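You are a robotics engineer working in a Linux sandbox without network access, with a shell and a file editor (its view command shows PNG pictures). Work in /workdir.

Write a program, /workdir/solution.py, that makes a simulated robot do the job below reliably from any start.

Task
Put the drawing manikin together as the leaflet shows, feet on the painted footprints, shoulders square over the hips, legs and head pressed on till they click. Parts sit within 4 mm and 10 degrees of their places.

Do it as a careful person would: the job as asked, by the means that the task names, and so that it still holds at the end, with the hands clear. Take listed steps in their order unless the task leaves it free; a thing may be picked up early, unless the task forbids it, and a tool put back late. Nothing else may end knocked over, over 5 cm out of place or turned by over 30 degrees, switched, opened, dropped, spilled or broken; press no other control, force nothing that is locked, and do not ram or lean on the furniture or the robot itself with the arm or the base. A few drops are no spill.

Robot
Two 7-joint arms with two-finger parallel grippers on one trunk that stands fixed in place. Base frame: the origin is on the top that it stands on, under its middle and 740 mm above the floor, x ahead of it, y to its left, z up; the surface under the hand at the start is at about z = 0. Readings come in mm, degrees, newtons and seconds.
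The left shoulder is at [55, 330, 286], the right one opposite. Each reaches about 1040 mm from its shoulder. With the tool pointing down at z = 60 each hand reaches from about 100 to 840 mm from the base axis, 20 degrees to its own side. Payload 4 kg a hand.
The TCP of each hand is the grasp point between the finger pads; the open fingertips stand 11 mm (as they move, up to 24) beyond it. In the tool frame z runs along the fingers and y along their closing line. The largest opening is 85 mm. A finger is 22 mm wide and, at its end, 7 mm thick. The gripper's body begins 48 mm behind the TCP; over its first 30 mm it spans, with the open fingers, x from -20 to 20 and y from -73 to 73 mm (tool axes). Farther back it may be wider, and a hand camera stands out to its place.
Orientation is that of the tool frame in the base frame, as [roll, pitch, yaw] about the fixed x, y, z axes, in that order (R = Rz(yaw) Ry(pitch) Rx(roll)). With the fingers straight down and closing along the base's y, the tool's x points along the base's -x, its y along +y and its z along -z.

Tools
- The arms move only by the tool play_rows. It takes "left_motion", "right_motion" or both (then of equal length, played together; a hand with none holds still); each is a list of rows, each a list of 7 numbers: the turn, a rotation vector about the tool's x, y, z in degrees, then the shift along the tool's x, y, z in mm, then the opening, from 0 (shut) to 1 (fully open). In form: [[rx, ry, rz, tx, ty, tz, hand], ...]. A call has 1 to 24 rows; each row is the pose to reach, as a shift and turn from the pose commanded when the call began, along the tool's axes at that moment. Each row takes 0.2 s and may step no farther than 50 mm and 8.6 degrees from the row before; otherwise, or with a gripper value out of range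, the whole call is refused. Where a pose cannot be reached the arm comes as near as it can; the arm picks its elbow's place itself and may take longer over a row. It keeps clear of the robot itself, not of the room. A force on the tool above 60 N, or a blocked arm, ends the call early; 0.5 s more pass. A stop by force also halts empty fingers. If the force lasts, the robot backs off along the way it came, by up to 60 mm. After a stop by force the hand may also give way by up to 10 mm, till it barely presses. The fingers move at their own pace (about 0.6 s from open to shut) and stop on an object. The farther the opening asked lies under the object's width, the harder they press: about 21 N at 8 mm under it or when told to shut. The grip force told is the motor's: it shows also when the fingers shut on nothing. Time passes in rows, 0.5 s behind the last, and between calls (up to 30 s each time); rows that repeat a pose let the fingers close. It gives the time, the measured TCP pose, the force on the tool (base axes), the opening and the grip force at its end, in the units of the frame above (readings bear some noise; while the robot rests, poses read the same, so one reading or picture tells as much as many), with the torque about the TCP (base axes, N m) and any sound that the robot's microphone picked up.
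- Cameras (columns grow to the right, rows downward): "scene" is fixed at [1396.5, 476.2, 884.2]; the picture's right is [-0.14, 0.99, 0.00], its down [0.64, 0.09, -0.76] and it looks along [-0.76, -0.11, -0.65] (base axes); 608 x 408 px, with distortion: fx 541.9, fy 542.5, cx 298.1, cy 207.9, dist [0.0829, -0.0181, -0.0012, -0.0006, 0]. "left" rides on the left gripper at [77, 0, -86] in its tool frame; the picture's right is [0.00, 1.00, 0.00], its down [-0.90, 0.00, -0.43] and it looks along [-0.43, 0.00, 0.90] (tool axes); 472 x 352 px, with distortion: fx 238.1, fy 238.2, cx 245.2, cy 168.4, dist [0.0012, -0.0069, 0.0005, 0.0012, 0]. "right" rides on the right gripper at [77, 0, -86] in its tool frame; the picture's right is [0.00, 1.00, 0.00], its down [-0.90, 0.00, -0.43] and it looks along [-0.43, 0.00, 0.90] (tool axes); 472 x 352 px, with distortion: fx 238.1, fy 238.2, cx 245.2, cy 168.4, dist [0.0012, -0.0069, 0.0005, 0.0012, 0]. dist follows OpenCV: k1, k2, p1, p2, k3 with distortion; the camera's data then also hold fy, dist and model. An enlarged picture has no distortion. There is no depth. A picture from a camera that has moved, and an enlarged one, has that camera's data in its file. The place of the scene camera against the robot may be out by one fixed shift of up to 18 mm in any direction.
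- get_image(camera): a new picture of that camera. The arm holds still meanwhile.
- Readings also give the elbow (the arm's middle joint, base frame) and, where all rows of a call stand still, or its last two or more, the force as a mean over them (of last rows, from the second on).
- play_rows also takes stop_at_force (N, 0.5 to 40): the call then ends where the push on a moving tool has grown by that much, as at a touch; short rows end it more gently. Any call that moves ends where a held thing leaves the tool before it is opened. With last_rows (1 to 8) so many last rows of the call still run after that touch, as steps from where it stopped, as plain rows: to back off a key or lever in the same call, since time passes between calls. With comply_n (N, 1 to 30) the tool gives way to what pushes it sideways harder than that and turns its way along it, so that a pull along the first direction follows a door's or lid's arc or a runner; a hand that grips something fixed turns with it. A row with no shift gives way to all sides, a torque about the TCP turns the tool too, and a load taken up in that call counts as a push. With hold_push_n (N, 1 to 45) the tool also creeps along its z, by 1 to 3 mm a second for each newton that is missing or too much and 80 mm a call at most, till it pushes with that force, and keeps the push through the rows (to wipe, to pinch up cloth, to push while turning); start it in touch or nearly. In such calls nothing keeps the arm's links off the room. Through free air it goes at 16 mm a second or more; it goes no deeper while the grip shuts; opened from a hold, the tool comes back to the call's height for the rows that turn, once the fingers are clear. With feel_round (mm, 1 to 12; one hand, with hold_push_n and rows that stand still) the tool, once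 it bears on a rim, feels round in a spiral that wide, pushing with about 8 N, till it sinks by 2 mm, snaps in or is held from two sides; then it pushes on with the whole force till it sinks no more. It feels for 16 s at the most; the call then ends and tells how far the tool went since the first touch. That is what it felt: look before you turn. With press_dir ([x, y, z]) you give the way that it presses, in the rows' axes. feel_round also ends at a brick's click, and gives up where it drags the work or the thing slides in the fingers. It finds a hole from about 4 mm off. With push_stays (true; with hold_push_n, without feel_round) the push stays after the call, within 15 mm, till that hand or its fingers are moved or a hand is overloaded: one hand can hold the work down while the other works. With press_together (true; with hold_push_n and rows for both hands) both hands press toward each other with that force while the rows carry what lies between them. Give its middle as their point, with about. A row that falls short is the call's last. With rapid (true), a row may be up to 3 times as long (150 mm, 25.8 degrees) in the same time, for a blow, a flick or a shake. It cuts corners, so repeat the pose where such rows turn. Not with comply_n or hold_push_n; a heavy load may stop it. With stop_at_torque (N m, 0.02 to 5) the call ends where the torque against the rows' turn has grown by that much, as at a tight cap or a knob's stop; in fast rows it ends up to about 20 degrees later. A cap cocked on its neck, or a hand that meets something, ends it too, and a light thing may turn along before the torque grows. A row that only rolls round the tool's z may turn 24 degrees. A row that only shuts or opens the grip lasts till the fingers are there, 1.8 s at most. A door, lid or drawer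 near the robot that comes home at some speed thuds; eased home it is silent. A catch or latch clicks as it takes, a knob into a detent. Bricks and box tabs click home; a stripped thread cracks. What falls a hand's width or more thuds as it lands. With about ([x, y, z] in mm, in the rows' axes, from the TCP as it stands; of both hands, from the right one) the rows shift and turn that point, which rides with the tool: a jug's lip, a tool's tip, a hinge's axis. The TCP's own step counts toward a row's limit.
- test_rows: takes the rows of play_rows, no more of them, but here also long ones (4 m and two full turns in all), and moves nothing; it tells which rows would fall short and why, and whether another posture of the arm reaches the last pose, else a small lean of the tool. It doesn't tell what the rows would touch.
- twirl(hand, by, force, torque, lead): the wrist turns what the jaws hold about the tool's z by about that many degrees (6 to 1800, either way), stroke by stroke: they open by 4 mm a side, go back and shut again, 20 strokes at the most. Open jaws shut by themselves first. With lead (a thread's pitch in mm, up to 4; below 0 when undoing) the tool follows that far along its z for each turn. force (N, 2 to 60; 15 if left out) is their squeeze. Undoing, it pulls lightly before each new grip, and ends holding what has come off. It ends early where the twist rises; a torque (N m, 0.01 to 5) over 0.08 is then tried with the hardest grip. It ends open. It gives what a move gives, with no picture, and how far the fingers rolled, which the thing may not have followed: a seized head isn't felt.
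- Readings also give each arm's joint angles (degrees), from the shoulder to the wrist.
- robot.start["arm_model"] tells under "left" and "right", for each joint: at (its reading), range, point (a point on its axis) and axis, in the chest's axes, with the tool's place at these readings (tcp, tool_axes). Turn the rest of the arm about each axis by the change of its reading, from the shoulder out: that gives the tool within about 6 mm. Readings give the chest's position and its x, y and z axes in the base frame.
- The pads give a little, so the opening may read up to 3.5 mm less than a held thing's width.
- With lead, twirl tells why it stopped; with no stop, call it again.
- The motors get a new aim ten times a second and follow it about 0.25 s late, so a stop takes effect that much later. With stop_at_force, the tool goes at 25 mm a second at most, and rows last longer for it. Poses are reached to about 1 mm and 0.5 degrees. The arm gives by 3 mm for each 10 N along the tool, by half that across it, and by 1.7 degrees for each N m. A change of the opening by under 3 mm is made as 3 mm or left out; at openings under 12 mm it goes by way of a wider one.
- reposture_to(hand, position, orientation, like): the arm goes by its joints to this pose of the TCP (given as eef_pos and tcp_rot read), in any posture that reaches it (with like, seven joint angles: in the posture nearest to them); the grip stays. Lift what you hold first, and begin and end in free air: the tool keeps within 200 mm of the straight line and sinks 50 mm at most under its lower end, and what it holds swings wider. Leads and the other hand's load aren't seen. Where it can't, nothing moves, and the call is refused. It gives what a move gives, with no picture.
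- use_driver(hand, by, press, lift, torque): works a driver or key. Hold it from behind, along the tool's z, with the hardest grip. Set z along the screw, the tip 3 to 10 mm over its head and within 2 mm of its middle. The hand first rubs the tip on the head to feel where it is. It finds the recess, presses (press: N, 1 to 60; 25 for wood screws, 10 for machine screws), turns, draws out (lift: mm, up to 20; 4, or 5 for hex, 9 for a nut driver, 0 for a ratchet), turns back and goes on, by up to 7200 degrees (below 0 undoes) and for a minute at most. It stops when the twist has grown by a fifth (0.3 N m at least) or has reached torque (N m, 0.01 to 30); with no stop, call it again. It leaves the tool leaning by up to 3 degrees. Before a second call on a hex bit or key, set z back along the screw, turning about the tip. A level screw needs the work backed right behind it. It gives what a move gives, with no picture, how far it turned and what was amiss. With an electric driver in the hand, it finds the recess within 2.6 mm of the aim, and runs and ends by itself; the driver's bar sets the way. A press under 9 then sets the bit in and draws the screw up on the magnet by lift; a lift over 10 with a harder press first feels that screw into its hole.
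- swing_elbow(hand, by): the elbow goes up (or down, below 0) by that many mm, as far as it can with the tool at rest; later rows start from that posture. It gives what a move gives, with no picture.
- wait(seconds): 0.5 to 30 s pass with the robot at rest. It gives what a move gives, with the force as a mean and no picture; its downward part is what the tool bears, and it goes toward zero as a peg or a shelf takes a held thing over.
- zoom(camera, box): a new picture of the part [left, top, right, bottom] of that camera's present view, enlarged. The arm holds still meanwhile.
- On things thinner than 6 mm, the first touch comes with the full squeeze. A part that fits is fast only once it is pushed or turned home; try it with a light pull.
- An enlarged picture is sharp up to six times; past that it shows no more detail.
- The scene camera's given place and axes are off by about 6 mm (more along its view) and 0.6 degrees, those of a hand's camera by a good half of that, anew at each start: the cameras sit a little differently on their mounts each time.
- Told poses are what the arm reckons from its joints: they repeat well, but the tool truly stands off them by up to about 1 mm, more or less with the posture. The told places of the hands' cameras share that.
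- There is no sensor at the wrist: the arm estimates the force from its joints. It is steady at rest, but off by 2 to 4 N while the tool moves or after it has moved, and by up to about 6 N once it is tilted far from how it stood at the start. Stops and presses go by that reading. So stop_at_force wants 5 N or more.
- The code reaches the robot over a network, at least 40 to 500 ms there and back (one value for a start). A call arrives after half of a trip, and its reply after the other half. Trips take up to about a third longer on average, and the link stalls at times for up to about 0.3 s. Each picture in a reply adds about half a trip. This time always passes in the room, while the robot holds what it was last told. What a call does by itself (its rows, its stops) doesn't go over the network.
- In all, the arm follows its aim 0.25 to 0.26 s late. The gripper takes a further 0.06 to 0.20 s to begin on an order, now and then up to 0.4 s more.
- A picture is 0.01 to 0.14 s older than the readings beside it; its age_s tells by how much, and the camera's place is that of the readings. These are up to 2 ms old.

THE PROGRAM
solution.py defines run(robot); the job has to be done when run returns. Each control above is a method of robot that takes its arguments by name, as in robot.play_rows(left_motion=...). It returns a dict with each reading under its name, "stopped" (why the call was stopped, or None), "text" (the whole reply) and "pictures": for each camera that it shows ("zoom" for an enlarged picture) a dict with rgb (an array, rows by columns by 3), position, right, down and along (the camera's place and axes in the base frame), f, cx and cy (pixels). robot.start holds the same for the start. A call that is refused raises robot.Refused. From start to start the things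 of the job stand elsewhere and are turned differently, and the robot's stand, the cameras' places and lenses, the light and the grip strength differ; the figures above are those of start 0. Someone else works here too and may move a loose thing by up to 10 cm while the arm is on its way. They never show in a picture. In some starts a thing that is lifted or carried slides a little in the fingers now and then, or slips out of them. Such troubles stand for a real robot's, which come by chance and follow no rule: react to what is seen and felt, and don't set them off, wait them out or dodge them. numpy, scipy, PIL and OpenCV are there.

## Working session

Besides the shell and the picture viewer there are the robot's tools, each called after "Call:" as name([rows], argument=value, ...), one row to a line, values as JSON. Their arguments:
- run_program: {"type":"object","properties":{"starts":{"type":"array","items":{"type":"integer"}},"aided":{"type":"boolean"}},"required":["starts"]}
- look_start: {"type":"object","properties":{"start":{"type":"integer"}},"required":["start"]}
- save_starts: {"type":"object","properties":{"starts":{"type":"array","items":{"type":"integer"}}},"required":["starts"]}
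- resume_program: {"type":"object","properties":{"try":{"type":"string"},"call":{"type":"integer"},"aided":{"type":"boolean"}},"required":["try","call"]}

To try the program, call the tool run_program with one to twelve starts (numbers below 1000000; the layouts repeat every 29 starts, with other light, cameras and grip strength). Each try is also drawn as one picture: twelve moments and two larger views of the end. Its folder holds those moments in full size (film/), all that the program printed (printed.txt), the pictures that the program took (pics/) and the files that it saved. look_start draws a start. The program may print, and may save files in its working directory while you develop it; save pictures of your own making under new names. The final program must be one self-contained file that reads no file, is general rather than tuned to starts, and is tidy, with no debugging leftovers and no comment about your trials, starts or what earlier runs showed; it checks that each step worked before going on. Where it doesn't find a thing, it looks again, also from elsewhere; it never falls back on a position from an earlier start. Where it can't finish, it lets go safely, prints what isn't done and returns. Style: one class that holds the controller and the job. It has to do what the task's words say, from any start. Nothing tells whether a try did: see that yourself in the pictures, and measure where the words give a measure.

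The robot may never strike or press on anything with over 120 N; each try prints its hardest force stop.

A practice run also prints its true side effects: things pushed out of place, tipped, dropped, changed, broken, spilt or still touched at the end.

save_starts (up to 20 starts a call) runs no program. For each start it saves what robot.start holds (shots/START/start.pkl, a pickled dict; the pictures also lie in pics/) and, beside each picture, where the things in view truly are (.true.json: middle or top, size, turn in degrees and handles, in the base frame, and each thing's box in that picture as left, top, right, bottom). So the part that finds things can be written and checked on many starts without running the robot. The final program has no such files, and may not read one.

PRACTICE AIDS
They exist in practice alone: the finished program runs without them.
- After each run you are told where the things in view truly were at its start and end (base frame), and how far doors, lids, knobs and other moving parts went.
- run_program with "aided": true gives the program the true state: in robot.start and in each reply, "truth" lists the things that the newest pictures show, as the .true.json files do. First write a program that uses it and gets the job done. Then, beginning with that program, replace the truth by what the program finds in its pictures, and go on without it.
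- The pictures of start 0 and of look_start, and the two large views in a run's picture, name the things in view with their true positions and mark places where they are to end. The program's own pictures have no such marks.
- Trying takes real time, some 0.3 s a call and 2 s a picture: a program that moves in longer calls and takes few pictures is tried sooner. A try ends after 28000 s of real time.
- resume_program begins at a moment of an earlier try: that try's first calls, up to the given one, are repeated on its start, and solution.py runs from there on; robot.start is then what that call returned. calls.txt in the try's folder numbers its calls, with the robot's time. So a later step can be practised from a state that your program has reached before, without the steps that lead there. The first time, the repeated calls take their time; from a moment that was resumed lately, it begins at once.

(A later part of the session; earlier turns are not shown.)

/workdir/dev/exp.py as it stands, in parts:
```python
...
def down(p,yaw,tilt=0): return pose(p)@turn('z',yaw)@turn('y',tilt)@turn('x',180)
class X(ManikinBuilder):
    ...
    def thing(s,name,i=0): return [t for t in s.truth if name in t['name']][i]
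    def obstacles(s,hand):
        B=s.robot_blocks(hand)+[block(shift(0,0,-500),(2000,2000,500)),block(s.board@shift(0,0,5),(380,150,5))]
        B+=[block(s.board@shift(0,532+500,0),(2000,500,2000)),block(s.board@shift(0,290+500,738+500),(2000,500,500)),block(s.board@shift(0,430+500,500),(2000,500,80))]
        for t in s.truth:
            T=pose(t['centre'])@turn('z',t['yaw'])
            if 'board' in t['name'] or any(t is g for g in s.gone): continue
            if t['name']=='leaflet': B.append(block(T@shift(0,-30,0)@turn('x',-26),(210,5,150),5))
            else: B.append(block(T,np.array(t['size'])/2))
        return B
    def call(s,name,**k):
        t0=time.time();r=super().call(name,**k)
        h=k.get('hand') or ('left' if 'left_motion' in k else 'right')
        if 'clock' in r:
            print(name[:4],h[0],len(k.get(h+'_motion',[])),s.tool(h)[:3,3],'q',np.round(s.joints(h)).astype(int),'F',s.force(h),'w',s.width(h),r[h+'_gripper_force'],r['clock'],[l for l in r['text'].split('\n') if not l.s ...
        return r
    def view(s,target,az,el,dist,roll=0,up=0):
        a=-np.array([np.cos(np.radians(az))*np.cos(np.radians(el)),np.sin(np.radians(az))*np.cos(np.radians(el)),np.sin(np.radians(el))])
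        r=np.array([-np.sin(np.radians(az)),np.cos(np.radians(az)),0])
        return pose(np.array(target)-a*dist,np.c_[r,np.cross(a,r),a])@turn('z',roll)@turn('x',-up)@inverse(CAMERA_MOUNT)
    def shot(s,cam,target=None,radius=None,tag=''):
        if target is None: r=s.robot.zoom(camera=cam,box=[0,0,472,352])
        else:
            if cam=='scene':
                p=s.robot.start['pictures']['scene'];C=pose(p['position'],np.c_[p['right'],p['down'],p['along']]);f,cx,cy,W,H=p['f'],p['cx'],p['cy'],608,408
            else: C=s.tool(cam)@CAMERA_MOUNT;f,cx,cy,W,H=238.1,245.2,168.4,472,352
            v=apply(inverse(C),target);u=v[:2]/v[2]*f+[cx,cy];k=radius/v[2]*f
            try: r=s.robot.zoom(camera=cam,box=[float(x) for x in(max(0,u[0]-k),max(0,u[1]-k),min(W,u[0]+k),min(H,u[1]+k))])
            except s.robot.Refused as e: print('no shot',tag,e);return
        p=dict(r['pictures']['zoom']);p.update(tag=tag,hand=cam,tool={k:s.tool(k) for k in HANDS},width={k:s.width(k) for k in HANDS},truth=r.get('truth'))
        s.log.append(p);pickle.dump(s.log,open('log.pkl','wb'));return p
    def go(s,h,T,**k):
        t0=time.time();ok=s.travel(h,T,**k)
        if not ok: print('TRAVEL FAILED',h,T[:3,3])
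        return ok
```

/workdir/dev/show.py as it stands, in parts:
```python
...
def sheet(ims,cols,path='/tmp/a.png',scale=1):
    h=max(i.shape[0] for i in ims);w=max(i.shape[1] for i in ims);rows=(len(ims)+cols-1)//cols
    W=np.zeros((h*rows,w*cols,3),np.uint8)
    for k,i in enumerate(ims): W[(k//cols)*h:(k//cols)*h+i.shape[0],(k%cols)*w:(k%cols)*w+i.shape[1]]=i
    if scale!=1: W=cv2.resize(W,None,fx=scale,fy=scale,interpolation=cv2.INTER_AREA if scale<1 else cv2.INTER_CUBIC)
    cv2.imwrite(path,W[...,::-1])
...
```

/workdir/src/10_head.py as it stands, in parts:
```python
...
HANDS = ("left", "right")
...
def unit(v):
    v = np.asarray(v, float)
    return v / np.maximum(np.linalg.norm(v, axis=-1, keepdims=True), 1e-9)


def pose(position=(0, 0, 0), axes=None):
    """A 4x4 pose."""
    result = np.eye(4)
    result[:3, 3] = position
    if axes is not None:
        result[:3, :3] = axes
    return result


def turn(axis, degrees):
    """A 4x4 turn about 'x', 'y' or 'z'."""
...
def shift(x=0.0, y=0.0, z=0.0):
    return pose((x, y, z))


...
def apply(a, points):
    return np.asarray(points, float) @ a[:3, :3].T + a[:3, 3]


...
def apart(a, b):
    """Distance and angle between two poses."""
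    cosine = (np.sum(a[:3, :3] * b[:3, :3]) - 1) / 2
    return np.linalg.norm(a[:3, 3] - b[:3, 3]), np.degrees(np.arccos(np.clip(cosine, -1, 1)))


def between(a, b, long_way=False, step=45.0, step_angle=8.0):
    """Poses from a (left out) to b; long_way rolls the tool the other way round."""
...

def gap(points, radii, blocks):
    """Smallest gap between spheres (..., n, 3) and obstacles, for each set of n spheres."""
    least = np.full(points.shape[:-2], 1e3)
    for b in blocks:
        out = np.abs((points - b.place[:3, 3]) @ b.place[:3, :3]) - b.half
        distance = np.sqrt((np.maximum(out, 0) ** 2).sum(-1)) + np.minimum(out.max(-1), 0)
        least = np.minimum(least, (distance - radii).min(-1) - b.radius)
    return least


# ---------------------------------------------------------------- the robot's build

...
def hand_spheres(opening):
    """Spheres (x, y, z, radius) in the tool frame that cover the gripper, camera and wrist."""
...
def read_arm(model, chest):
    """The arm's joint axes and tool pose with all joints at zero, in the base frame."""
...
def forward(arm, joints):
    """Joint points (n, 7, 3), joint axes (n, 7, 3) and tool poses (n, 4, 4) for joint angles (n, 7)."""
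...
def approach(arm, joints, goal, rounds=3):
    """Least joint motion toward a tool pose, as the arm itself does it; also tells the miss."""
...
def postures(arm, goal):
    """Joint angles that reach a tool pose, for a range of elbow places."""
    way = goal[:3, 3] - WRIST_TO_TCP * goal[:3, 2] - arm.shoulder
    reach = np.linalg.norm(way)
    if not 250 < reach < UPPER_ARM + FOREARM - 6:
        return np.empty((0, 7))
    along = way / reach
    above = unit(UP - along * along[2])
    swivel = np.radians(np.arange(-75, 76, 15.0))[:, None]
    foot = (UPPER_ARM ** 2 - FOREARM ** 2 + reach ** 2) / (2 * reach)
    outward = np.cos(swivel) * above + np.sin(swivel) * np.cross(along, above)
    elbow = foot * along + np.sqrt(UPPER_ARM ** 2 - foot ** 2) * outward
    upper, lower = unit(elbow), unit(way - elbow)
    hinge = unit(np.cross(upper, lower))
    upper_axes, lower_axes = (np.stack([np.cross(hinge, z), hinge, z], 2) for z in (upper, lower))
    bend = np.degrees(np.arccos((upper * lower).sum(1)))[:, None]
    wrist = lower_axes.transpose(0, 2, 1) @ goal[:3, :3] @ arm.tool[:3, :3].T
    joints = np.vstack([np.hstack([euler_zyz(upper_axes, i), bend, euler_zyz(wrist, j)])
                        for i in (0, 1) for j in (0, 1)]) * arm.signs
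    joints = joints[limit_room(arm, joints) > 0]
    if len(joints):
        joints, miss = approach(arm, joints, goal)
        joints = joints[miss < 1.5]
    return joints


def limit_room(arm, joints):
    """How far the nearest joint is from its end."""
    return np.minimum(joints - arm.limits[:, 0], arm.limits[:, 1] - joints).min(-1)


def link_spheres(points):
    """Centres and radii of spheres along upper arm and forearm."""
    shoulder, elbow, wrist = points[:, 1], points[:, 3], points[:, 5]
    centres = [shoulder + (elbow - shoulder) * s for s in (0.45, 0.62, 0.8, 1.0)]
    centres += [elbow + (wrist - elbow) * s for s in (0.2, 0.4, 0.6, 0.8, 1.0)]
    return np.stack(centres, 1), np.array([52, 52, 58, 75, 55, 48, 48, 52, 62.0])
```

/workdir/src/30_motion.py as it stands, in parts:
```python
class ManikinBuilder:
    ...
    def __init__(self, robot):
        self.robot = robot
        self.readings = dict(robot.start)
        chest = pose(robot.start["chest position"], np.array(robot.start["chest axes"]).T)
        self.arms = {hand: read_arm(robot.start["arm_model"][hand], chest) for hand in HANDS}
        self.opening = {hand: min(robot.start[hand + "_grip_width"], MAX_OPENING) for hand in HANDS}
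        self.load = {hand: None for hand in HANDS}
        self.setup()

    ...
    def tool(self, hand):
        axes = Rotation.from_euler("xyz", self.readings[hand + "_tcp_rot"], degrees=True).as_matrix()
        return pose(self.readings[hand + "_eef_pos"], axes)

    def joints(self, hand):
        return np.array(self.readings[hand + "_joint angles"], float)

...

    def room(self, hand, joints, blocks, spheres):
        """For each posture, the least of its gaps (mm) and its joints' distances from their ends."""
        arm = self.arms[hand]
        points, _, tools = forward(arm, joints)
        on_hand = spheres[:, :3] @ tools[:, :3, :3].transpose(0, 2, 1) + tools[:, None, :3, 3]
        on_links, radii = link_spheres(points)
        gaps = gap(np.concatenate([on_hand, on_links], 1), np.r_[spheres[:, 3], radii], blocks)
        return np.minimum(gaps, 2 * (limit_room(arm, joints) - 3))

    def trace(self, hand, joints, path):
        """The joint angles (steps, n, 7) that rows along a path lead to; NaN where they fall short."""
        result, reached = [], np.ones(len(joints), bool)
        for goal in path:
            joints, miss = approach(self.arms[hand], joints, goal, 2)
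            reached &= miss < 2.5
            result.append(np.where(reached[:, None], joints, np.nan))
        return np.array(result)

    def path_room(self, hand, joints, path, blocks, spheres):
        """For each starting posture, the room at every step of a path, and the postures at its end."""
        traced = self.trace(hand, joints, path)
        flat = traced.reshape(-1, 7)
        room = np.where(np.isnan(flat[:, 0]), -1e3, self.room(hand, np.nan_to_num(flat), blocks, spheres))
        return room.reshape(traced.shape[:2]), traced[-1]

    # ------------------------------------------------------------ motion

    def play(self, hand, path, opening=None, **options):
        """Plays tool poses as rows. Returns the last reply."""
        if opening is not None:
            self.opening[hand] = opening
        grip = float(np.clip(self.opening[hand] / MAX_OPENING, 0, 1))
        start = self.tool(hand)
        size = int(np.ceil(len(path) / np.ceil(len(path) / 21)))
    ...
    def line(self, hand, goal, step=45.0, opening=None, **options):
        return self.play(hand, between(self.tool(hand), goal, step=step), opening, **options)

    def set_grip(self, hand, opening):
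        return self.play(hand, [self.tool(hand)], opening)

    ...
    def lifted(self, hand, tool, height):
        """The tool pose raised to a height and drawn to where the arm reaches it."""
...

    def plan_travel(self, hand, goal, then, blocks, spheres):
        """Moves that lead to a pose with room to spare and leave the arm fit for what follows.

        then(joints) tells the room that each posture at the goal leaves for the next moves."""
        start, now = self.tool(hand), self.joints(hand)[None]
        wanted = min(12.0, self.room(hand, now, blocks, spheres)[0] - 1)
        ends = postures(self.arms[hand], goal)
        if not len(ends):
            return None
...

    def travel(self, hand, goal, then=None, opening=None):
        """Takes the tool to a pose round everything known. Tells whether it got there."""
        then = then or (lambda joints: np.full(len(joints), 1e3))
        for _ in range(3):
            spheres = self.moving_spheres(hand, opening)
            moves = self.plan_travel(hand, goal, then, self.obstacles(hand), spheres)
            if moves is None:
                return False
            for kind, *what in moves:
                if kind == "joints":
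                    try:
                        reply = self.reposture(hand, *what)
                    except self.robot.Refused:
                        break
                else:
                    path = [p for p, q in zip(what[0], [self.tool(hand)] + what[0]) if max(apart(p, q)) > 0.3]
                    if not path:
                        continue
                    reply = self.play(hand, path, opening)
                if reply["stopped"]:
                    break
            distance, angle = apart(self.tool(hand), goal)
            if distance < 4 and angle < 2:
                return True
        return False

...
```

View /tmp/a.png

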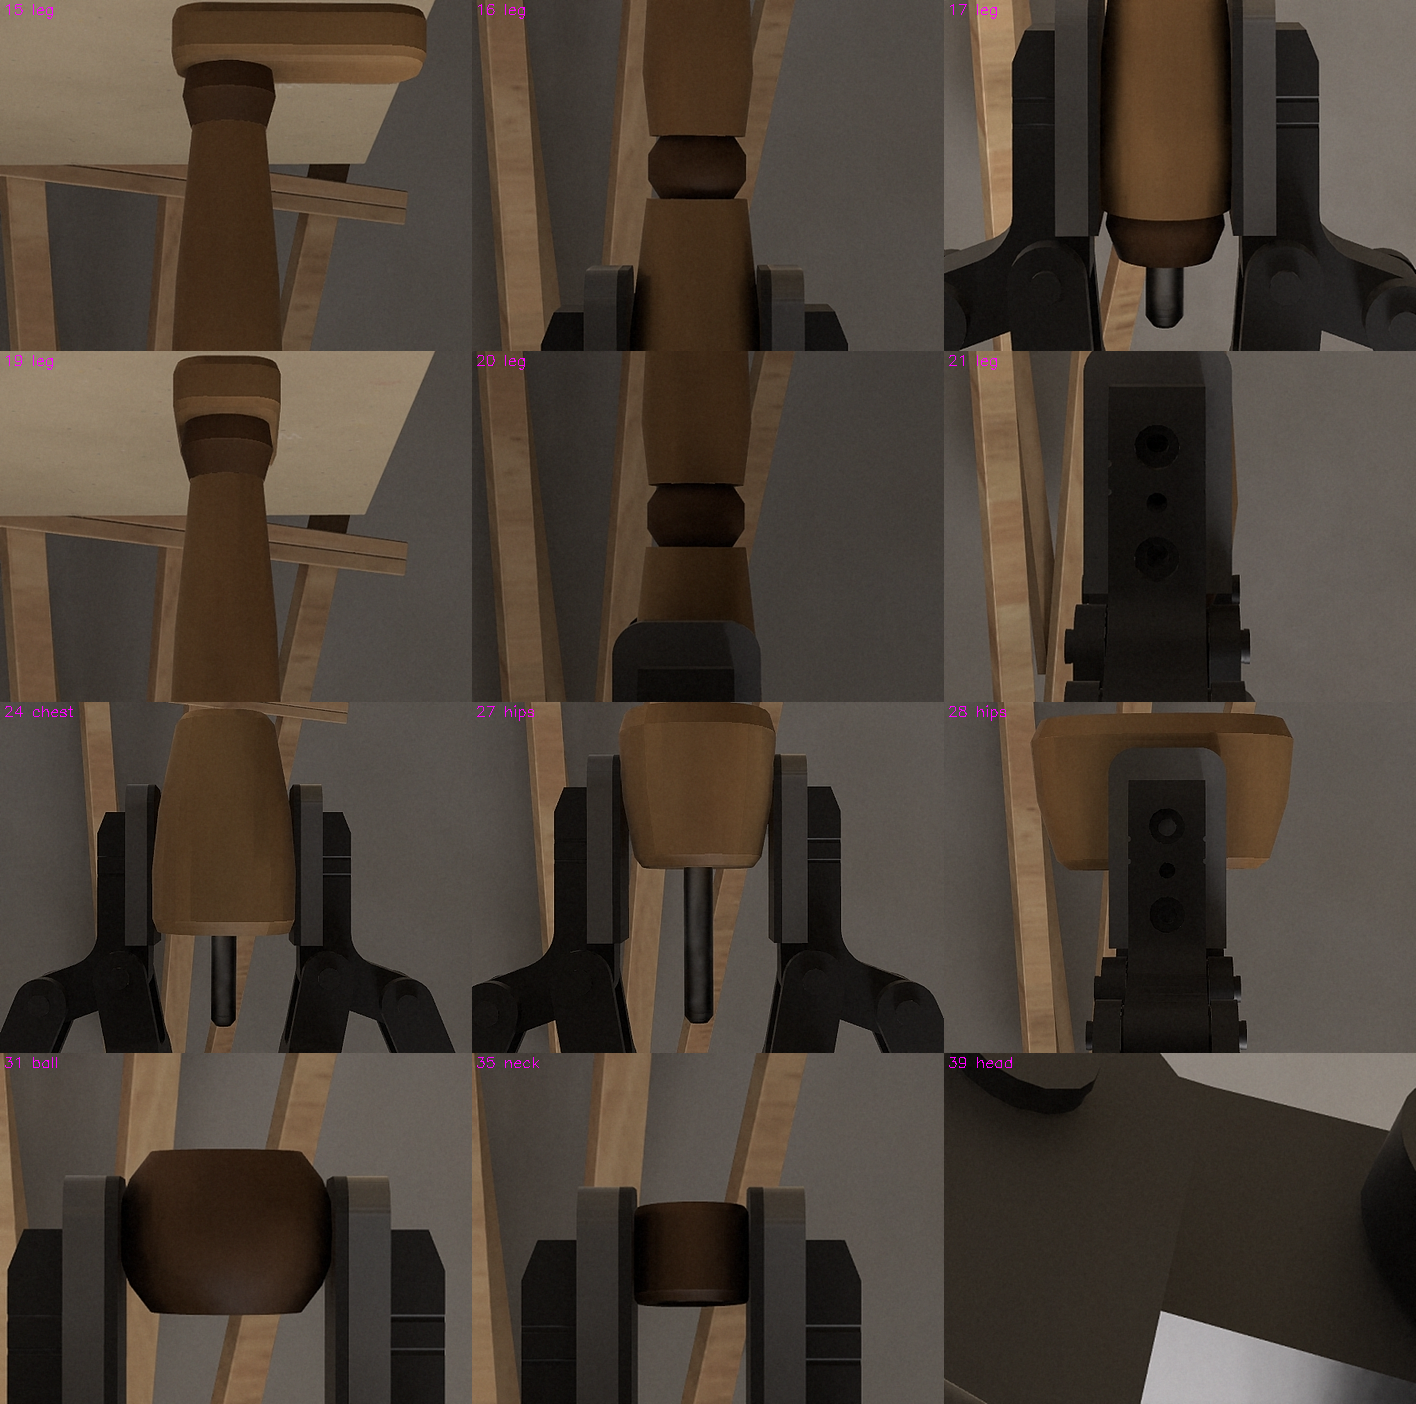

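```bash
cd /workdir; cat > /tmp/t.py <<'E'
import sys; sys.path.insert(0,'dev')
from exp import *; from show import *
L=pickle.load(open('runs/008_start6/log.pkl','rb'))
def rect(p,w,z0,z1,s):
    T=p['tool']['right'];C=np.array(p['position']);R=np.c_[p['right'],p['down'],p['along']]
    lat=unit(np.cross(T[:3,2],T[:3,3]-C))
    a=np.arange(-w*s,w*s)/s;z=np.arange(z0*s,z1*s)/s
    X=T[:3,3]+a[None,:,None]*lat+z[:,None,None]*T[:3,2];v=(X-C)@R
    u=(v[...,:2]/v[...,2:]*p['f']+[p['cx'],p['cy']]).astype(np.float32)
    return cv2.remap(p['rgb'],u[...,0],u[...,1],cv2.INTER_CUBIC)
def grid(im,w,z0,z1,s):
    im=(255*(im/255.)**.6).astype(np.uint8);o=im.copy()
    for z in range(z0,z1,5):
        cv2.line(o,(0,(z-z0)*s),(2*w*s,(z-z0)*s),(0,255,255));cv2.putText(im,str(z),(0,(z-z0)*s+10),0,.35,(255,255,0))
    for a in range(-w,w,5): cv2.line(o,((a+w)*s,0),((a+w)*s,(z1-z0)*s),(0,255,255))
    return cv2.addWeighted(im,.8,o,.2,0)
def multi(ids,w,z0,z1,s):
    ims=[rect(L[i],w,z0,z1,s) for i in ids];o=ims[0]
    for i in ims[1:]: m=cv2.erode((o.sum(2)>0).astype(np.uint8),np.ones((5,5)))==0;o[m]=i[m]
    return grid(o,w,z0,z1,s)
a=multi([15,16,17,14],35,-35,115,7);b=multi([19,20,21,18],20,-35,115,7)
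c=np.vstack([multi([24],30,-40,45,7),multi([28],30,-30,35,7)]);d=np.vstack([multi([27],20,-35,35,7),multi([31],20,0,35,7),multi([35],20,0,45,7)])
sheet([np.hstack([a,b,c,d])],1,'/tmp/a.png')
sheet([L[i]['rgb'] for i in [1,9,11,13,22,23,25,26,30,33,34,37]],4,'/tmp/b.png',.8)
E
python3 /tmp/t.py; cut -c1-250 runs/008_start6/printed.txt | sed "s/'stops so far[^']*'//" | sed -n 61,95p | grep -n -i "stop\|TRAVEL\|w 1\|w 2\|\[ 28"
```

```text
4:play r 1 [ 720.9 -326.3   25.5] q [-164  -72 -125   50  -52   77  114] F [-1.6  0.2 -0.9] w 26.7 29.8 166.4 
5:play r 3 [ 720.4 -328.6   77.1] q [-164  -68 -124   49  -51   82  114] F [ 0.2  1.5 -1.5] w 26.7 29.6 167.7 
6:play r 16 [ 640.  -268.5  217. ] q [-154  -49 -126   61  -38   85  154] F [-0.8  1.7 -1. ] w 26.7 29.7 171.5 
7:play r 18 [ 640.2 -269.9  216.9] q [-149  -55 -110   61  -50   92   70] F [-0.6  1.9 -1.7] w 26.7 29.7 175.9 
8:TRAVEL FAILED right [ 649.2 -279.2  210.9]
9:play r 6 [ 720.9 -328.4   77.6] q [-164  -68 -123   48  -52   82  113] F [ 0.8  2.3 -0.8] w 26.7 29.7 177.9 
10:play r 7 [ 721.1 -326.3   27.2] q [-164  -72 -124   50  -54   78  114] F [-0.9  1.8 -0.9] w 26.7 29.7 180.1 
14:repo r 0 [ 286.7 -344.1  280.1] q [-101  -34  -56  119  -28   82  144] F [ 0.2  0.7 -1.1] w 54.8 0.0 189.0 
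15:play r 6 [ 286.9 -344.5  105.9] q [-128  -37  -93  140  -51   51  161] F [ 0.   0.9 -0.4] w 54.8 0.0 191.0 
16:play r 3 [ 289.  -344.    35.3] q [-150  -37 -127  145  -71   30  175] F [-0.5  0.4 -1.4] w 54.8 0.0 192.7 
17:play r 1 [ 289.1 -343.9   35.4] q [-150  -37 -127  145  -71   30  175] F [-0.6  0.5 -1.4] w 15.1 29.8 194.0 
18:play r 3 [ 285.1 -344.9   85.7] q [-136  -31 -109  143  -52   39  160] F [-0.8  1.4 -1.6] w 15.1 30.5 195.4 
19:play r 19 [ 640.1 -269.5  218.4] q [-152  -51 -120   61  -42   88  156] F [-0.4  1.2 -1.7] w 15.1 30.2 199.8 
20:play r 18 [ 639.8 -269.5  218.8] q [-149  -57 -106   61  -53   94   71] F [-0.1  2.6 -2.1] w 15.1 29.7 204.3 
21:TRAVEL FAILED right [ 650.6 -280.6  212.5]
22:TRAVEL FAILED right [ 287.  -344.    85.5]
23:play r 17 [ 522.2 -294.5  158.4] q [-137  -50 -105   95  -50   75  101] F [ 0.9  0.1 -2.1] w 15.1 29.9 210.2 
24:play r 17 [ 446.8 -317.8  122.3] q [-138  -46 -107  110  -50   67  119] F [ 0.4  1.7 -0.9] w 15.1 29.5 213.6 [, 'stopped in row 14 (left hand): the arm was blocked (hand on the other arm); the commanded pose is now the measured one']
26:play r 4 [ 359.7 -338.1  114.2] q [-136  -40 -105  124  -46   59  135] F [ 1.   0.6 -2.3] w 55.7 0.0 216.2 [, 'stopped in row 4 (left hand): the arm was blocked (hand on the other arm); the commanded pose is now the measured one']
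27:play r 11 [ 299.5 -226.   199.4] q [-86 -32 -76 126 -36  65 114] F [ 1.3  0.7 -0.9] w 55.7 0.2 218.5 [, 'stopped in row 9 (left hand): the force on the tool passed its limit at 60 N (the readings are from after t
29:play r 2 [ 300.6 -206.1  128.1] q [-92 -35 -90 136 -51  50 123] F [-0.8  1.1  0.9] w 55.7 0.1 221.2 [, 'stopped in row 2 (left hand): the force on the tool passed its limit at 60 N (the readings are from after th
30:TRAVEL FAILED right [ 289. -196.  110.]
31:play r 19 [ 284.7 -197.6  115.9] q [-101  -27 -110  134  -39   43  155] F [-14.   -3.8  19.4] w 55.7 0.0 225.6 []
32:play r 3 [ 286.2 -196.5  113.7] q [-101  -28 -110  134  -39   43  154] F [-19.4  -5.   36.7] w 56.8 4.4 226.9 []
33:play r 3 [ 287.6 -195.6  112.5] q [-101  -28 -111  133  -40   43  154] F [-23.8  -5.9  43.7] w 57.7 6.1 228.1 []
34:play r 3 [ 287.6 -195.4  112.8] q [-100  -29 -110  133  -39   44  153] F [0.6 2.4 1. ] w 55.7 0.1 229.2 [, 'stopped in row 2 (right hand): the force on the tool passed its limit at 70 N (the readings are from aft
35:play r 1 [ 288.4 -195.6  111.5] q [-101  -29 -111  133  -39   43  154] F [-0.9  1.8 -2. ] w 0.0 23.8 230.6 []
```

View /tmp/a.png

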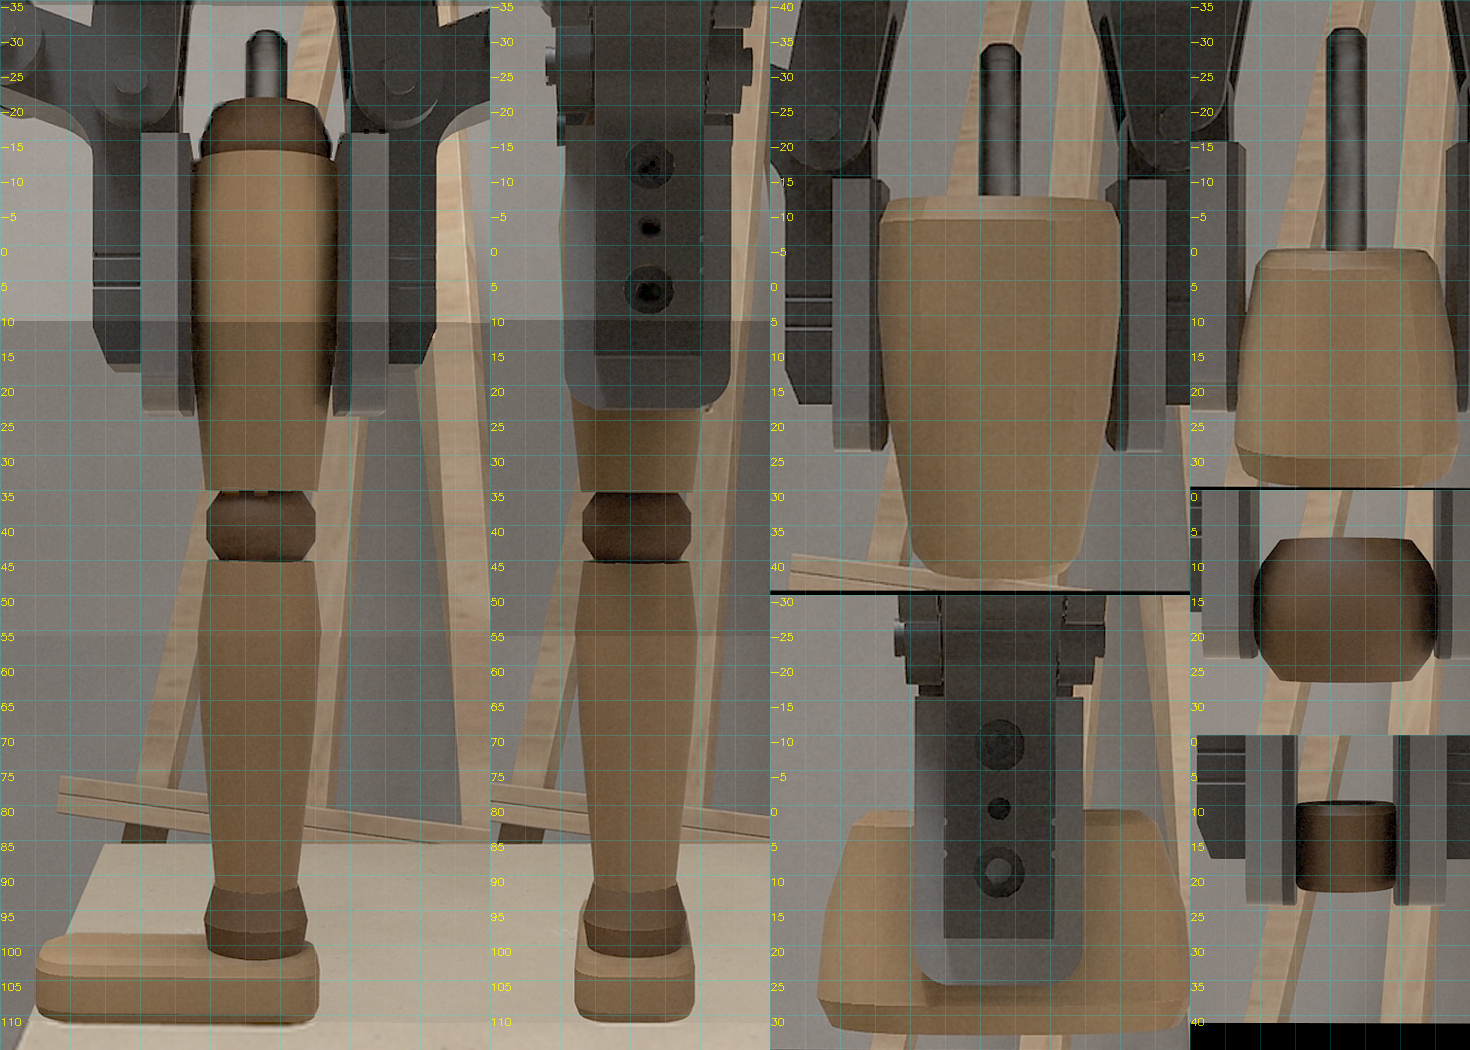

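View /tmp/b.png

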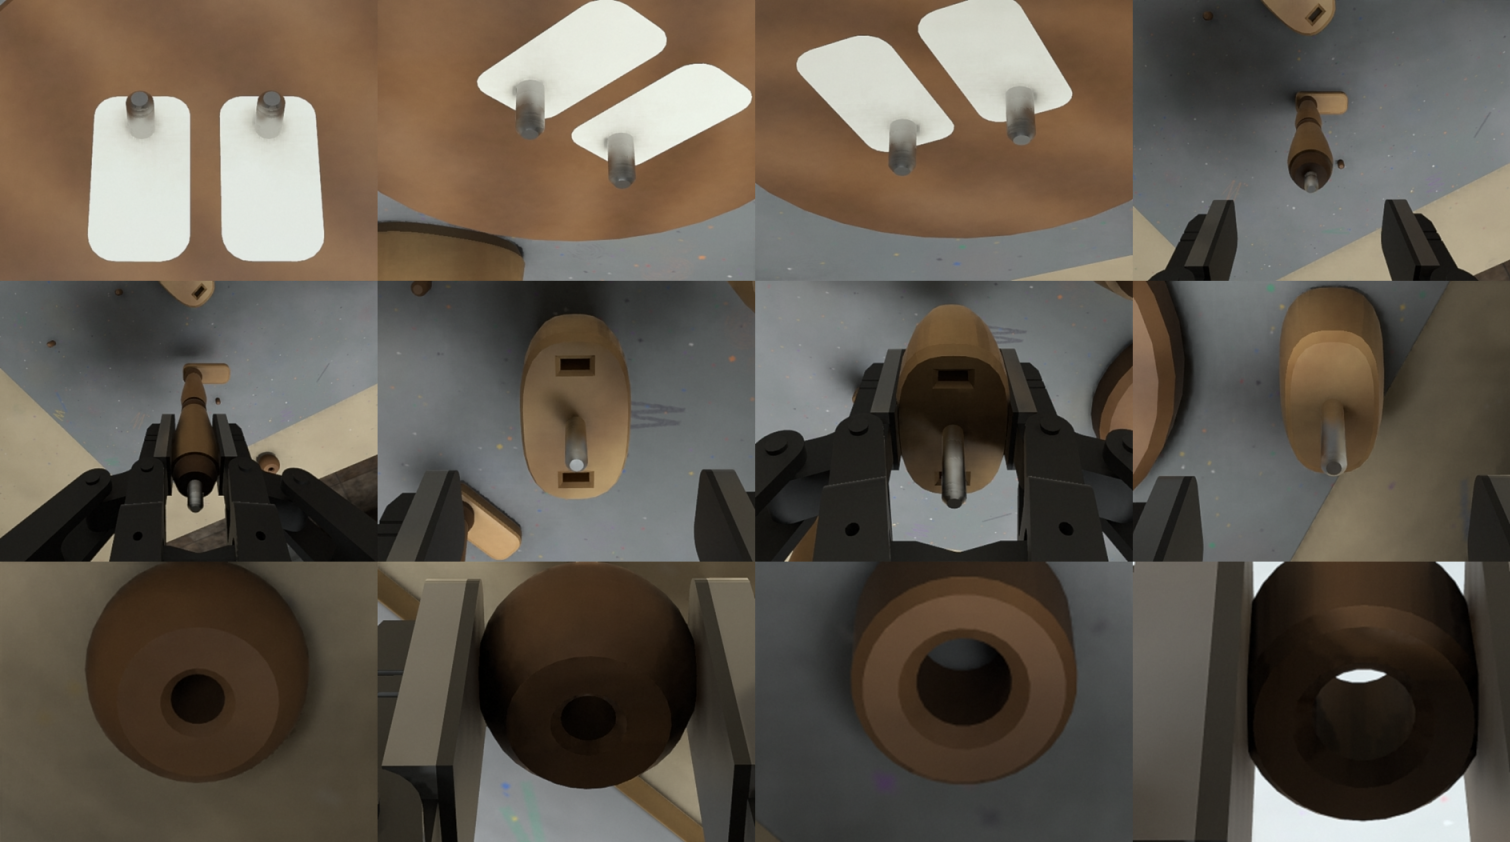

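```bash
cd /workdir
cat > /tmp/t2.py <<'E'
exec(open('/tmp/t.py').read().split('def grid')[0])
from scipy.ndimage import gaussian_filter
def prof(i,w,zs,guess,mid):
    s=10;im=np.log(rect(L[i],w,-40,115,s).astype(float)+8);out=[]
    for z in zs:
        row=im[int((z+40)*s)-2:int((z+40)*s)+3].mean(0);ch=row[:,0]-row[:,2]
        g=np.abs(np.gradient(gaussian_filter(row,(1,0)),axis=0)).sum(1)+3*np.abs(np.gradient(gaussian_filter(ch,1)))
        r=np.interp(z,*guess);e=[]
        for sg in(-1,1):
            c=int((mid+sg*r+w)*s);k=c-9+np.argmax(g[c-9:c+10]);e.append(k/s-w)
        out.append(f"{z}:{(e[1]-e[0])/2:.2f}")
    print(i,' '.join(out))
G=([-13,-3,14,35,36,38,41.5,44.5,45.5,54,68,91,96,100],[10.3,11.5,10.6,8,6.2,7.7,7.7,6,7.5,8.8,8.3,6,7.4,7])
prof(17,20,[-29,-27,-22],([-30,0],[3,3]),3.1)
prof(17,20,[-20,-19,-18,-17,-16,-15,-14],([-20,-17,-13],[7.5,9,9.5]),3.1)
prof(20,20,[25,28,31,34,35.5,36.5,37.5,38.5,39.5,40.5,41.5,42.5,43.5,44.5,46,48,50,52,54,56,58,60,63,66],G,1)
prof(19,20,[66,69,72,75,78,81,84,87,90,92,93,94,95,96,97],G,.8)
prof(15,20,[66,72,78,84,90,92,93,94,95,96,97],G,1.7)
prof(24,30,[-11,-10,-9,-8,15,20,25,27,30,33,36,38,40,41,42],([-11,-8,10,25,38,42],[16,17,17,15.5,12.5,10]),2.8)
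prof(28,30,[1.5,2.5,3.5,5,8,11,14,17,20,23,26,28,29,30,31,32],([1,3,18,28,32],[20.5,21.5,25.5,26.7,24.5]),3.5)
prof(27,20,[1.5,2.5,3.5,5,8,11,25,27,28,29,30,31,32,33],([1,3,18,28,33],[11.8,13,15.3,16,14.5]),2.4)
prof(31,20,[7.5,8.5,9.5,10.5,11.5,12.5,21.5,22.5,23.5,24.5,25.5,26.5],([7,11,17,23,27],[9.5,12.3,13.3,12.3,9.5]),2.3)
E
python3 /tmp/t2.py
```

```text
17 -29:2.80 -27:2.95 -22:2.95
17 -20:7.05 -19:7.65 -18:8.05 -17:8.45 -16:8.85 -15:9.25 -14:9.45
20 25:9.10 28:8.80 31:8.45 34:8.15 35.5:6.60 36.5:6.65 37.5:7.30 38.5:7.80 39.5:7.75 40.5:7.75 41.5:7.75 42.5:7.60 43.5:6.90 44.5:6.30 46:7.65 48:7.90 50:8.20 52:8.40 54:8.65 56:8.70 58:8.85 60:8.50 63:8.35 66:8.20
19 66:8.20 69:8.00 72:7.65 75:7.35 78:7.05 81:6.75 84:6.40 87:6.15 90:5.85 92:6.25 93:6.55 94:6.80 95:7.15 96:7.65 97:7.45
15 66:8.25 72:7.75 78:7.15 84:6.55 90:5.95 92:6.20 93:6.50 94:6.80 95:7.05 96:7.35 97:7.30
24 -11:16.00 -10:16.40 -9:16.75 -8:17.15 15:16.30 20:15.60 25:14.75 27:14.35 30:13.70 33:13.05 36:12.75 38:12.05 40:10.90 41:10.10 42:9.35
28 1.5:20.20 2.5:21.45 3.5:22.15 5:22.50 8:23.45 11:24.35 14:25.35 17:25.95 20:26.25 23:26.40 26:26.60 28:26.35 29:26.05 30:25.80 31:25.45 32:23.65
27 1.5:11.90 2.5:12.65 3.5:13.10 5:13.75 8:14.25 11:14.60 25:15.85 27:16.05 28:16.00 29:15.80 30:15.35 31:15.00 32:14.65 33:13.85
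31 7.5:9.70 8.5:10.50 9.5:11.20 10.5:12.00 11.5:12.40 12.5:12.80 21.5:12.90 22.5:12.45 23.5:12.35 24.5:11.40 25.5:10.65 26.5:9.90
```

```bash
cd /workdir; python3 - <<'E'
import re
p='src/10_head.py';s=open(p).read()
a=s.index('def gap(');b=s.index("# ---------------------------------------------------------------- the robot's build")
s=s[:a]+'''def gaps(points, radii, blocks, far=60.0):
    """For each set of spheres (n, k, 3), its gap to each obstacle (n, blocks), capped at far."""
    result = np.full((len(points), len(blocks)), far)
    if not len(points):
        return result
    middles = points.mean(0)
    spread = np.linalg.norm(points - middles, axis=2).max(0) + radii
    for i, b in enumerate(blocks):
        near = box_distance(middles, b) - spread < far
        if near.any():
            result[:, i] = np.minimum((box_distance(points[:, near], b) - radii[near]).min(1), far)
    return result


def box_distance(points, b):
    out = np.abs((points - b.place[:3, 3]) @ b.place[:3, :3]) - b.half
    return np.sqrt((np.maximum(out, 0) ** 2).sum(-1)) + np.minimum(out.max(-1), 0) - b.radius


'''+s[b:]
s=s.replace("np.arange(-75, 76, 15.0)","np.arange(-75, 76, 12.5)")
open(p,'w').write(s)
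p='src/30_motion.py';s=open(p).read()
a=s.index('    def room(');b=s.index("    # ------------------------------------------------------------ motion")
s=s[:a]+'''    def room(self, hand, joints, blocks, spheres):
        """For each posture, its gap to each obstacle and, last, how far its joints are from their ends."""
        arm = self.arms[hand]
        points, _, tools = forward(arm, joints)
        on_hand = spheres[:, :3] @ tools[:, :3, :3].transpose(0, 2, 1) + tools[:, None, :3, 3]
        on_links, radii = link_spheres(points)
        found = gaps(np.concatenate([on_hand, on_links], 1), np.r_[spheres[:, 3], radii], blocks)
        return np.column_stack([found, np.minimum(2 * (limit_room(arm, joints) - 3), 60)])

    def path_room(self, hand, joints, path, blocks, spheres):
        """The room (steps, n, obstacles) along a path of rows from each posture, and the postures at its end."""
        traced, reached = [joints], [np.ones(len(joints), bool)]
        for goal in path:
            joints, miss = approach(self.arms[hand], joints, goal, 2)
            traced.append(joints)
            reached.append(reached[-1] & (miss < 2.5))
        room = self.room(hand, np.vstack(traced), blocks, spheres).reshape(len(traced), len(joints), -1)
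        room[~np.array(reached)] = -1e3
        return room, joints

'''+s[b:]
a=s.index('    def plan_travel(');b=s.index("    def travel(")
s=s[:a]+'''    @staticmethod
    def roomy(room, tight_start=True, tight_end=True):
        """Whether paths keep a margin, which may dwindle only toward an end that is tight anyway."""
        wanted, ramp = np.full(room.shape, 12.0), 1.5 * np.arange(len(room))[:, None, None]
        if tight_start:
            wanted = np.minimum(wanted, room[0] - 1 + ramp)
        if tight_end:
            wanted = np.minimum(wanted, np.maximum(room[-1], 2.0) - 1 + ramp[::-1])
        return (room >= wanted).all((0, 2))

    def plan_travel(self, hand, goal, then, blocks, spheres):
        """Moves that lead to a pose with room to spare and leave the arm fit for what follows.

        then(joints) tells for each posture at the goal whether the next moves can be made from it."""
        start, now = self.tool(hand), self.joints(hand)[None]
        if not len(postures(self.arms[hand], goal)):
            return None
        heights = [h for h in (0, 120, 200, 280, 360, 440) if h == 0 or h > min(start[2, 3], goal[2, 3])]
        for long_way in (False, True):
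            for height in heights:
                a, b = self.lifted(hand, start, height), self.lifted(hand, goal, height)
                path = between(start, a, step=30) + between(a, b, long_way) + between(b, goal, step=30)
                room, end = self.path_room(hand, now, path, blocks, spheres)
                if self.roomy(room)[0] and then(end)[0]:
                    return [("rows", path)]
        for height in heights:
            a, b = self.lifted(hand, start, height), self.lifted(hand, goal, height)
            rise, sink = between(start, a, step=30), between(b, goal, step=30)
            room, top = self.path_room(hand, now, rise, blocks, spheres)
            options = postures(self.arms[hand], b)
            if not self.roomy(room, tight_end=False)[0] or not len(options):
                continue
            room, end = self.path_room(hand, options, sink, blocks, spheres)
            fit = self.roomy(room, tight_start=False)
            if fit.any():
                fit[fit] = then(end[fit])
            options = options[fit]
            cost = np.abs(options - top).max(1) - 2 * room[:, fit].min((0, 2))
            for option in options[np.argsort(cost)]:
                sweep = top + (option - top) * np.linspace(0, 1, 25)[:, None]
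                if self.room(hand, sweep, blocks, spheres).min() >= 12:
                    return [("rows", rise), ("joints", option, b), ("rows", sink)]
        return None

'''+s[b:]
s=s.replace("np.full(len(joints), 1e3))","np.ones(len(joints), bool))")
open(p,'w').write(s)
p='dev/exp.py';s=open(p).read()
s=s.replace("        return r\n    def view","            if 'like' in k: print('     like',np.round(k['like']).astype(int))\n        return r\n    def view")
s=s.replace("290+500,738+500","270+500,730+500")
open(p,'w').write(s)
E
cat > dev/fake.py <<'E'
"""kinematic stand-in for the robot: no pictures, no contact"""
import pickle,json,numpy as np
from exp import *
class Fake:
    class Refused(Exception): pass
    def __init__(s,k):
        s.start=pickle.load(open(f'/workdir/shots/{k}/start.pkl','rb'));T={}
        for c in['scene','left','right']:
            for t in json.load(open(f'/workdir/shots/{k}/pics/000_{c}.true.json'))['things']: T[(t['name'],tuple(t['centre']))]=t
        s.start['truth']=list(T.values());s.r={k:v for k,v in s.start.items() if k not in('pictures','truth','arm_model')}
        chest=pose(s.start['chest position']);s.arms={h:read_arm(s.start['arm_model'][h],chest) for h in HANDS}
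    def put(s,h,q,dt):
        T=forward(s.arms[h],q[None])[2][0];s.r[h+'_joint angles']=q;s.r[h+'_eef_pos']=T[:3,3];s.r[h+'_tcp_rot']=Rotation.from_matrix(T[:3,:3]).as_euler('xyz',degrees=True)
        s.r['clock']=round(s.r['clock']+dt,1);s.r['text']='';return dict(s.r)
    def play_rows(s,**k):
        h='left' if 'left_motion' in k else 'right';q=np.array(s.r[h+'_joint angles'],float)[None];T=forward(s.arms[h],q)[2][0];rows=k[h+'_motion'];prev=np.eye(4)
        assert 1<=len(rows)<=24
        for r in rows:
            D=pose(r[3:6],Rotation.from_rotvec(r[:3],degrees=True).as_matrix());d,a=apart(D,prev);assert d<=50 and a<=8.6,(d,a);prev=D
            q=approach(s.arms[h],q,T@D)[0]
        s.r[h+'_grip_width']=rows[-1][6]*85;return s.put(h,q[0],.2*len(rows)+.8)
    def reposture_to(s,hand,like,**k): return s.put(hand,np.array(like),1+np.abs(np.array(like)-s.r[hand+'_joint angles']).max()/17)
    def zoom(s,**k): return {'pictures':{'zoom':{}}}
E
cat > solution.py <<'E'
import sys; sys.path.insert(0,'/workdir/dev')
from exp import *
def run(robot):
    b=X(robot);h='right'
    def look(eye,target,hand='left'):
        eye=np.array(eye,float);d=eye-target
        for roll in (180,0,90,-90):
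            T=b.view(target,np.degrees(np.arctan2(d[1],d[0])),np.degrees(np.arcsin(unit(d)[2])),np.linalg.norm(d),roll)
            if b.travel(hand,T): return True
        print('NO LOOK',eye,target)
    b.go(h,down([429,-348,300],170))
    for eye,t in [([450,-20,480],[60,-330,640]),([560,0,760],[60,-330,660]),([350,-60,620],[-200,-250,640]),([600,-60,450],[400,-800,640])]:
        if look(eye,np.array(t,float)):
            b.shot('left',tag='room');b.shot('left',b.readings['right_elbow'],200,tag='elbow');b.log[-1]['q']=b.joints(h)
    P=np.array([560,-330,250.])
    if b.go(h,down(P+[0,0,-50],135),opening=40) and look([380,-60,300],P+[0,0,60]):
        for y in (124,34):
            if b.go(h,down(P+[0,0,-50],y)): b.shot('left',P+[0,0,80],190,tag='hand')
    Q=np.array([600,-330,230.])
    for name,i,gz,yaw in [('head',0,42,None),('arm',0,132,90),('chest',0,52,90),('hips',0,42,90),('leg',1,118,90)]:
        t=b.thing(name,i);c=np.array(t['centre'],float);T=pose(c)@turn('z',t['yaw'])
        if name=='leg': c=apply(T,[0,9.5,0])
        if name=='arm': c=apply(T,[7,0,0])
        b.gone=[];b.go('left',down([330,200,330],160))
        for y in ([t['yaw']+180,t['yaw']] if yaw else [90,135,45,0,180]):
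            G=down([c[0],c[1],gz],y)
            b.gone=[t];blocks=b.obstacles(h);b.gone=[]
            then=lambda q:b.path_room(h,q,between(shift(0,0,70)@G,G,step=25),blocks,hand_spheres(45))[0].min((0,2))>0
            if b.go(h,shift(0,0,70)@G,opening=45,then=then): break
        else: continue
        b.shot(h,t['centre'],max(t['size'])*.6,name)
        if name=='arm':
            b.shot(h,[217,-207,135],55,'rack')
            b.truth=b.log[-1]['truth']+[u for u in b.truth if not any(v['name']==u['name'] for v in b.log[-1]['truth'])] if 0 else b.truth
        b.line(h,G,step=25);b.set_grip(h,0);b.gone=[t]
        b.line(h,shift(0,0,50)@G,step=20)
        b.load[h]=SimpleNamespace(spheres=np.array([[0,0,z,10] for z in np.arange(10,gz-t['foot_top_z'][0],15)]))
        b.shot(h,apply(b.tool(h),[0,0,gz-t['centre'][2]]),max(t['size'])*.6,name+' held')
        mid=t['centre'][2]-gz
        if b.go(h,down(Q,135)@shift(0,0,mid)) and look(Q+[-163,163,0],Q):
            for y in (135,45):
                if name in ('hips','leg'): break
                if not b.go(h,down(Q,y)@shift(0,0,mid)): continue
                b.shot('left',Q,max(max(t['size'])*.58,24),name)
                if name=='arm':
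                    for dz in(-42,0,42): b.shot('left',Q+[0,0,dz],28,name)
            S=down(Q+[0,0,60+(60 if name in('arm','leg') else 0)],135)@shift(0,0,mid);foot=apply(S,[0,0,gz-t['foot_top_z'][0]])
            if b.go(h,S) and look(Q+[-120,120,-90],foot):
                b.shot('left',foot,30,name+' under')
                if name=='arm': b.shot('left',S[:3,3],30,name+' under')
        b.go('left',down([330,200,330],160))
        if not b.go(h,shift(0,0,50)@G,then=then): return
        b.line(h,shift(0,0,.5)@G,step=8,stop_at_force=10);b.set_grip(h,45);b.load[h]=None;b.line(h,shift(0,0,70)@G)
E
cat > /tmp/f.py <<'E'
import sys;sys.path.insert(0,'/workdir/dev');sys.path.insert(0,'/workdir')
import os;os.chdir('/tmp')
from fake import *;import solution
solution.run(Fake(int(sys.argv[1])))
E
time python3 /tmp/f.py 6 | grep -v "^play\|like" | cut -c1-150; python3 - <<'E'
import pickle;print([p['tag'] for p in pickle.load(open('/tmp/log.pkl','rb'))])
E
```

```text
repo l 0 [375.3 -79.5 545. ] q [  0  57 -74  48 151 -96  80] F [0. 0. 0.] w 85.3 0.1 14.1 ['']
NO LOOK [560.   0. 760.] [  60. -330.  660.]
repo r 0 [ 559.9 -330.2  200. ] q [-146  -47 -109   83  135  -80   -7] F [0. 0. 0.] w 85.0 0.0 37.8 ['']
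repo r 0 [ 559.9 -330.2  200. ] q [-151  -41 -123   84  145  -74 -115] F [0. 0. 0.] w 85.0 0.0 48.0 ['']
TRAVEL FAILED right [ 289. -196.  112.]
TRAVEL FAILED right [ 289. -196.  112.]
NO LOOK [ 437. -167.  230.] [ 600. -330.  230.]
TRAVEL FAILED right [ 243.9 -233.9  202. ]
TRAVEL FAILED right [ 243.9 -233.9  202. ]
TRAVEL FAILED right [ 521. -484.  122.]
TRAVEL FAILED right [ 521. -484.  122.]
repo r 0 [ 386.8 -447.2  112. ] q [-157  -38 -113  120  135  -53   51] F [0. 0. 0.] w 45.0 0.0 78.9 ['']
NO LOOK [ 437. -167.  230.] [ 600. -330.  230.]
NO LOOK [ 437. -167.  230.] [ 600. -330.  230.]
['room', 'elbow', 'room', 'elbow', 'room', 'elbow', 'hand', 'hand', 'head', 'head held', 'hips', 'hips held', 'leg', 'leg held']
real	0m8.385s
user	0m7.706s
sys	0m0.161s
```

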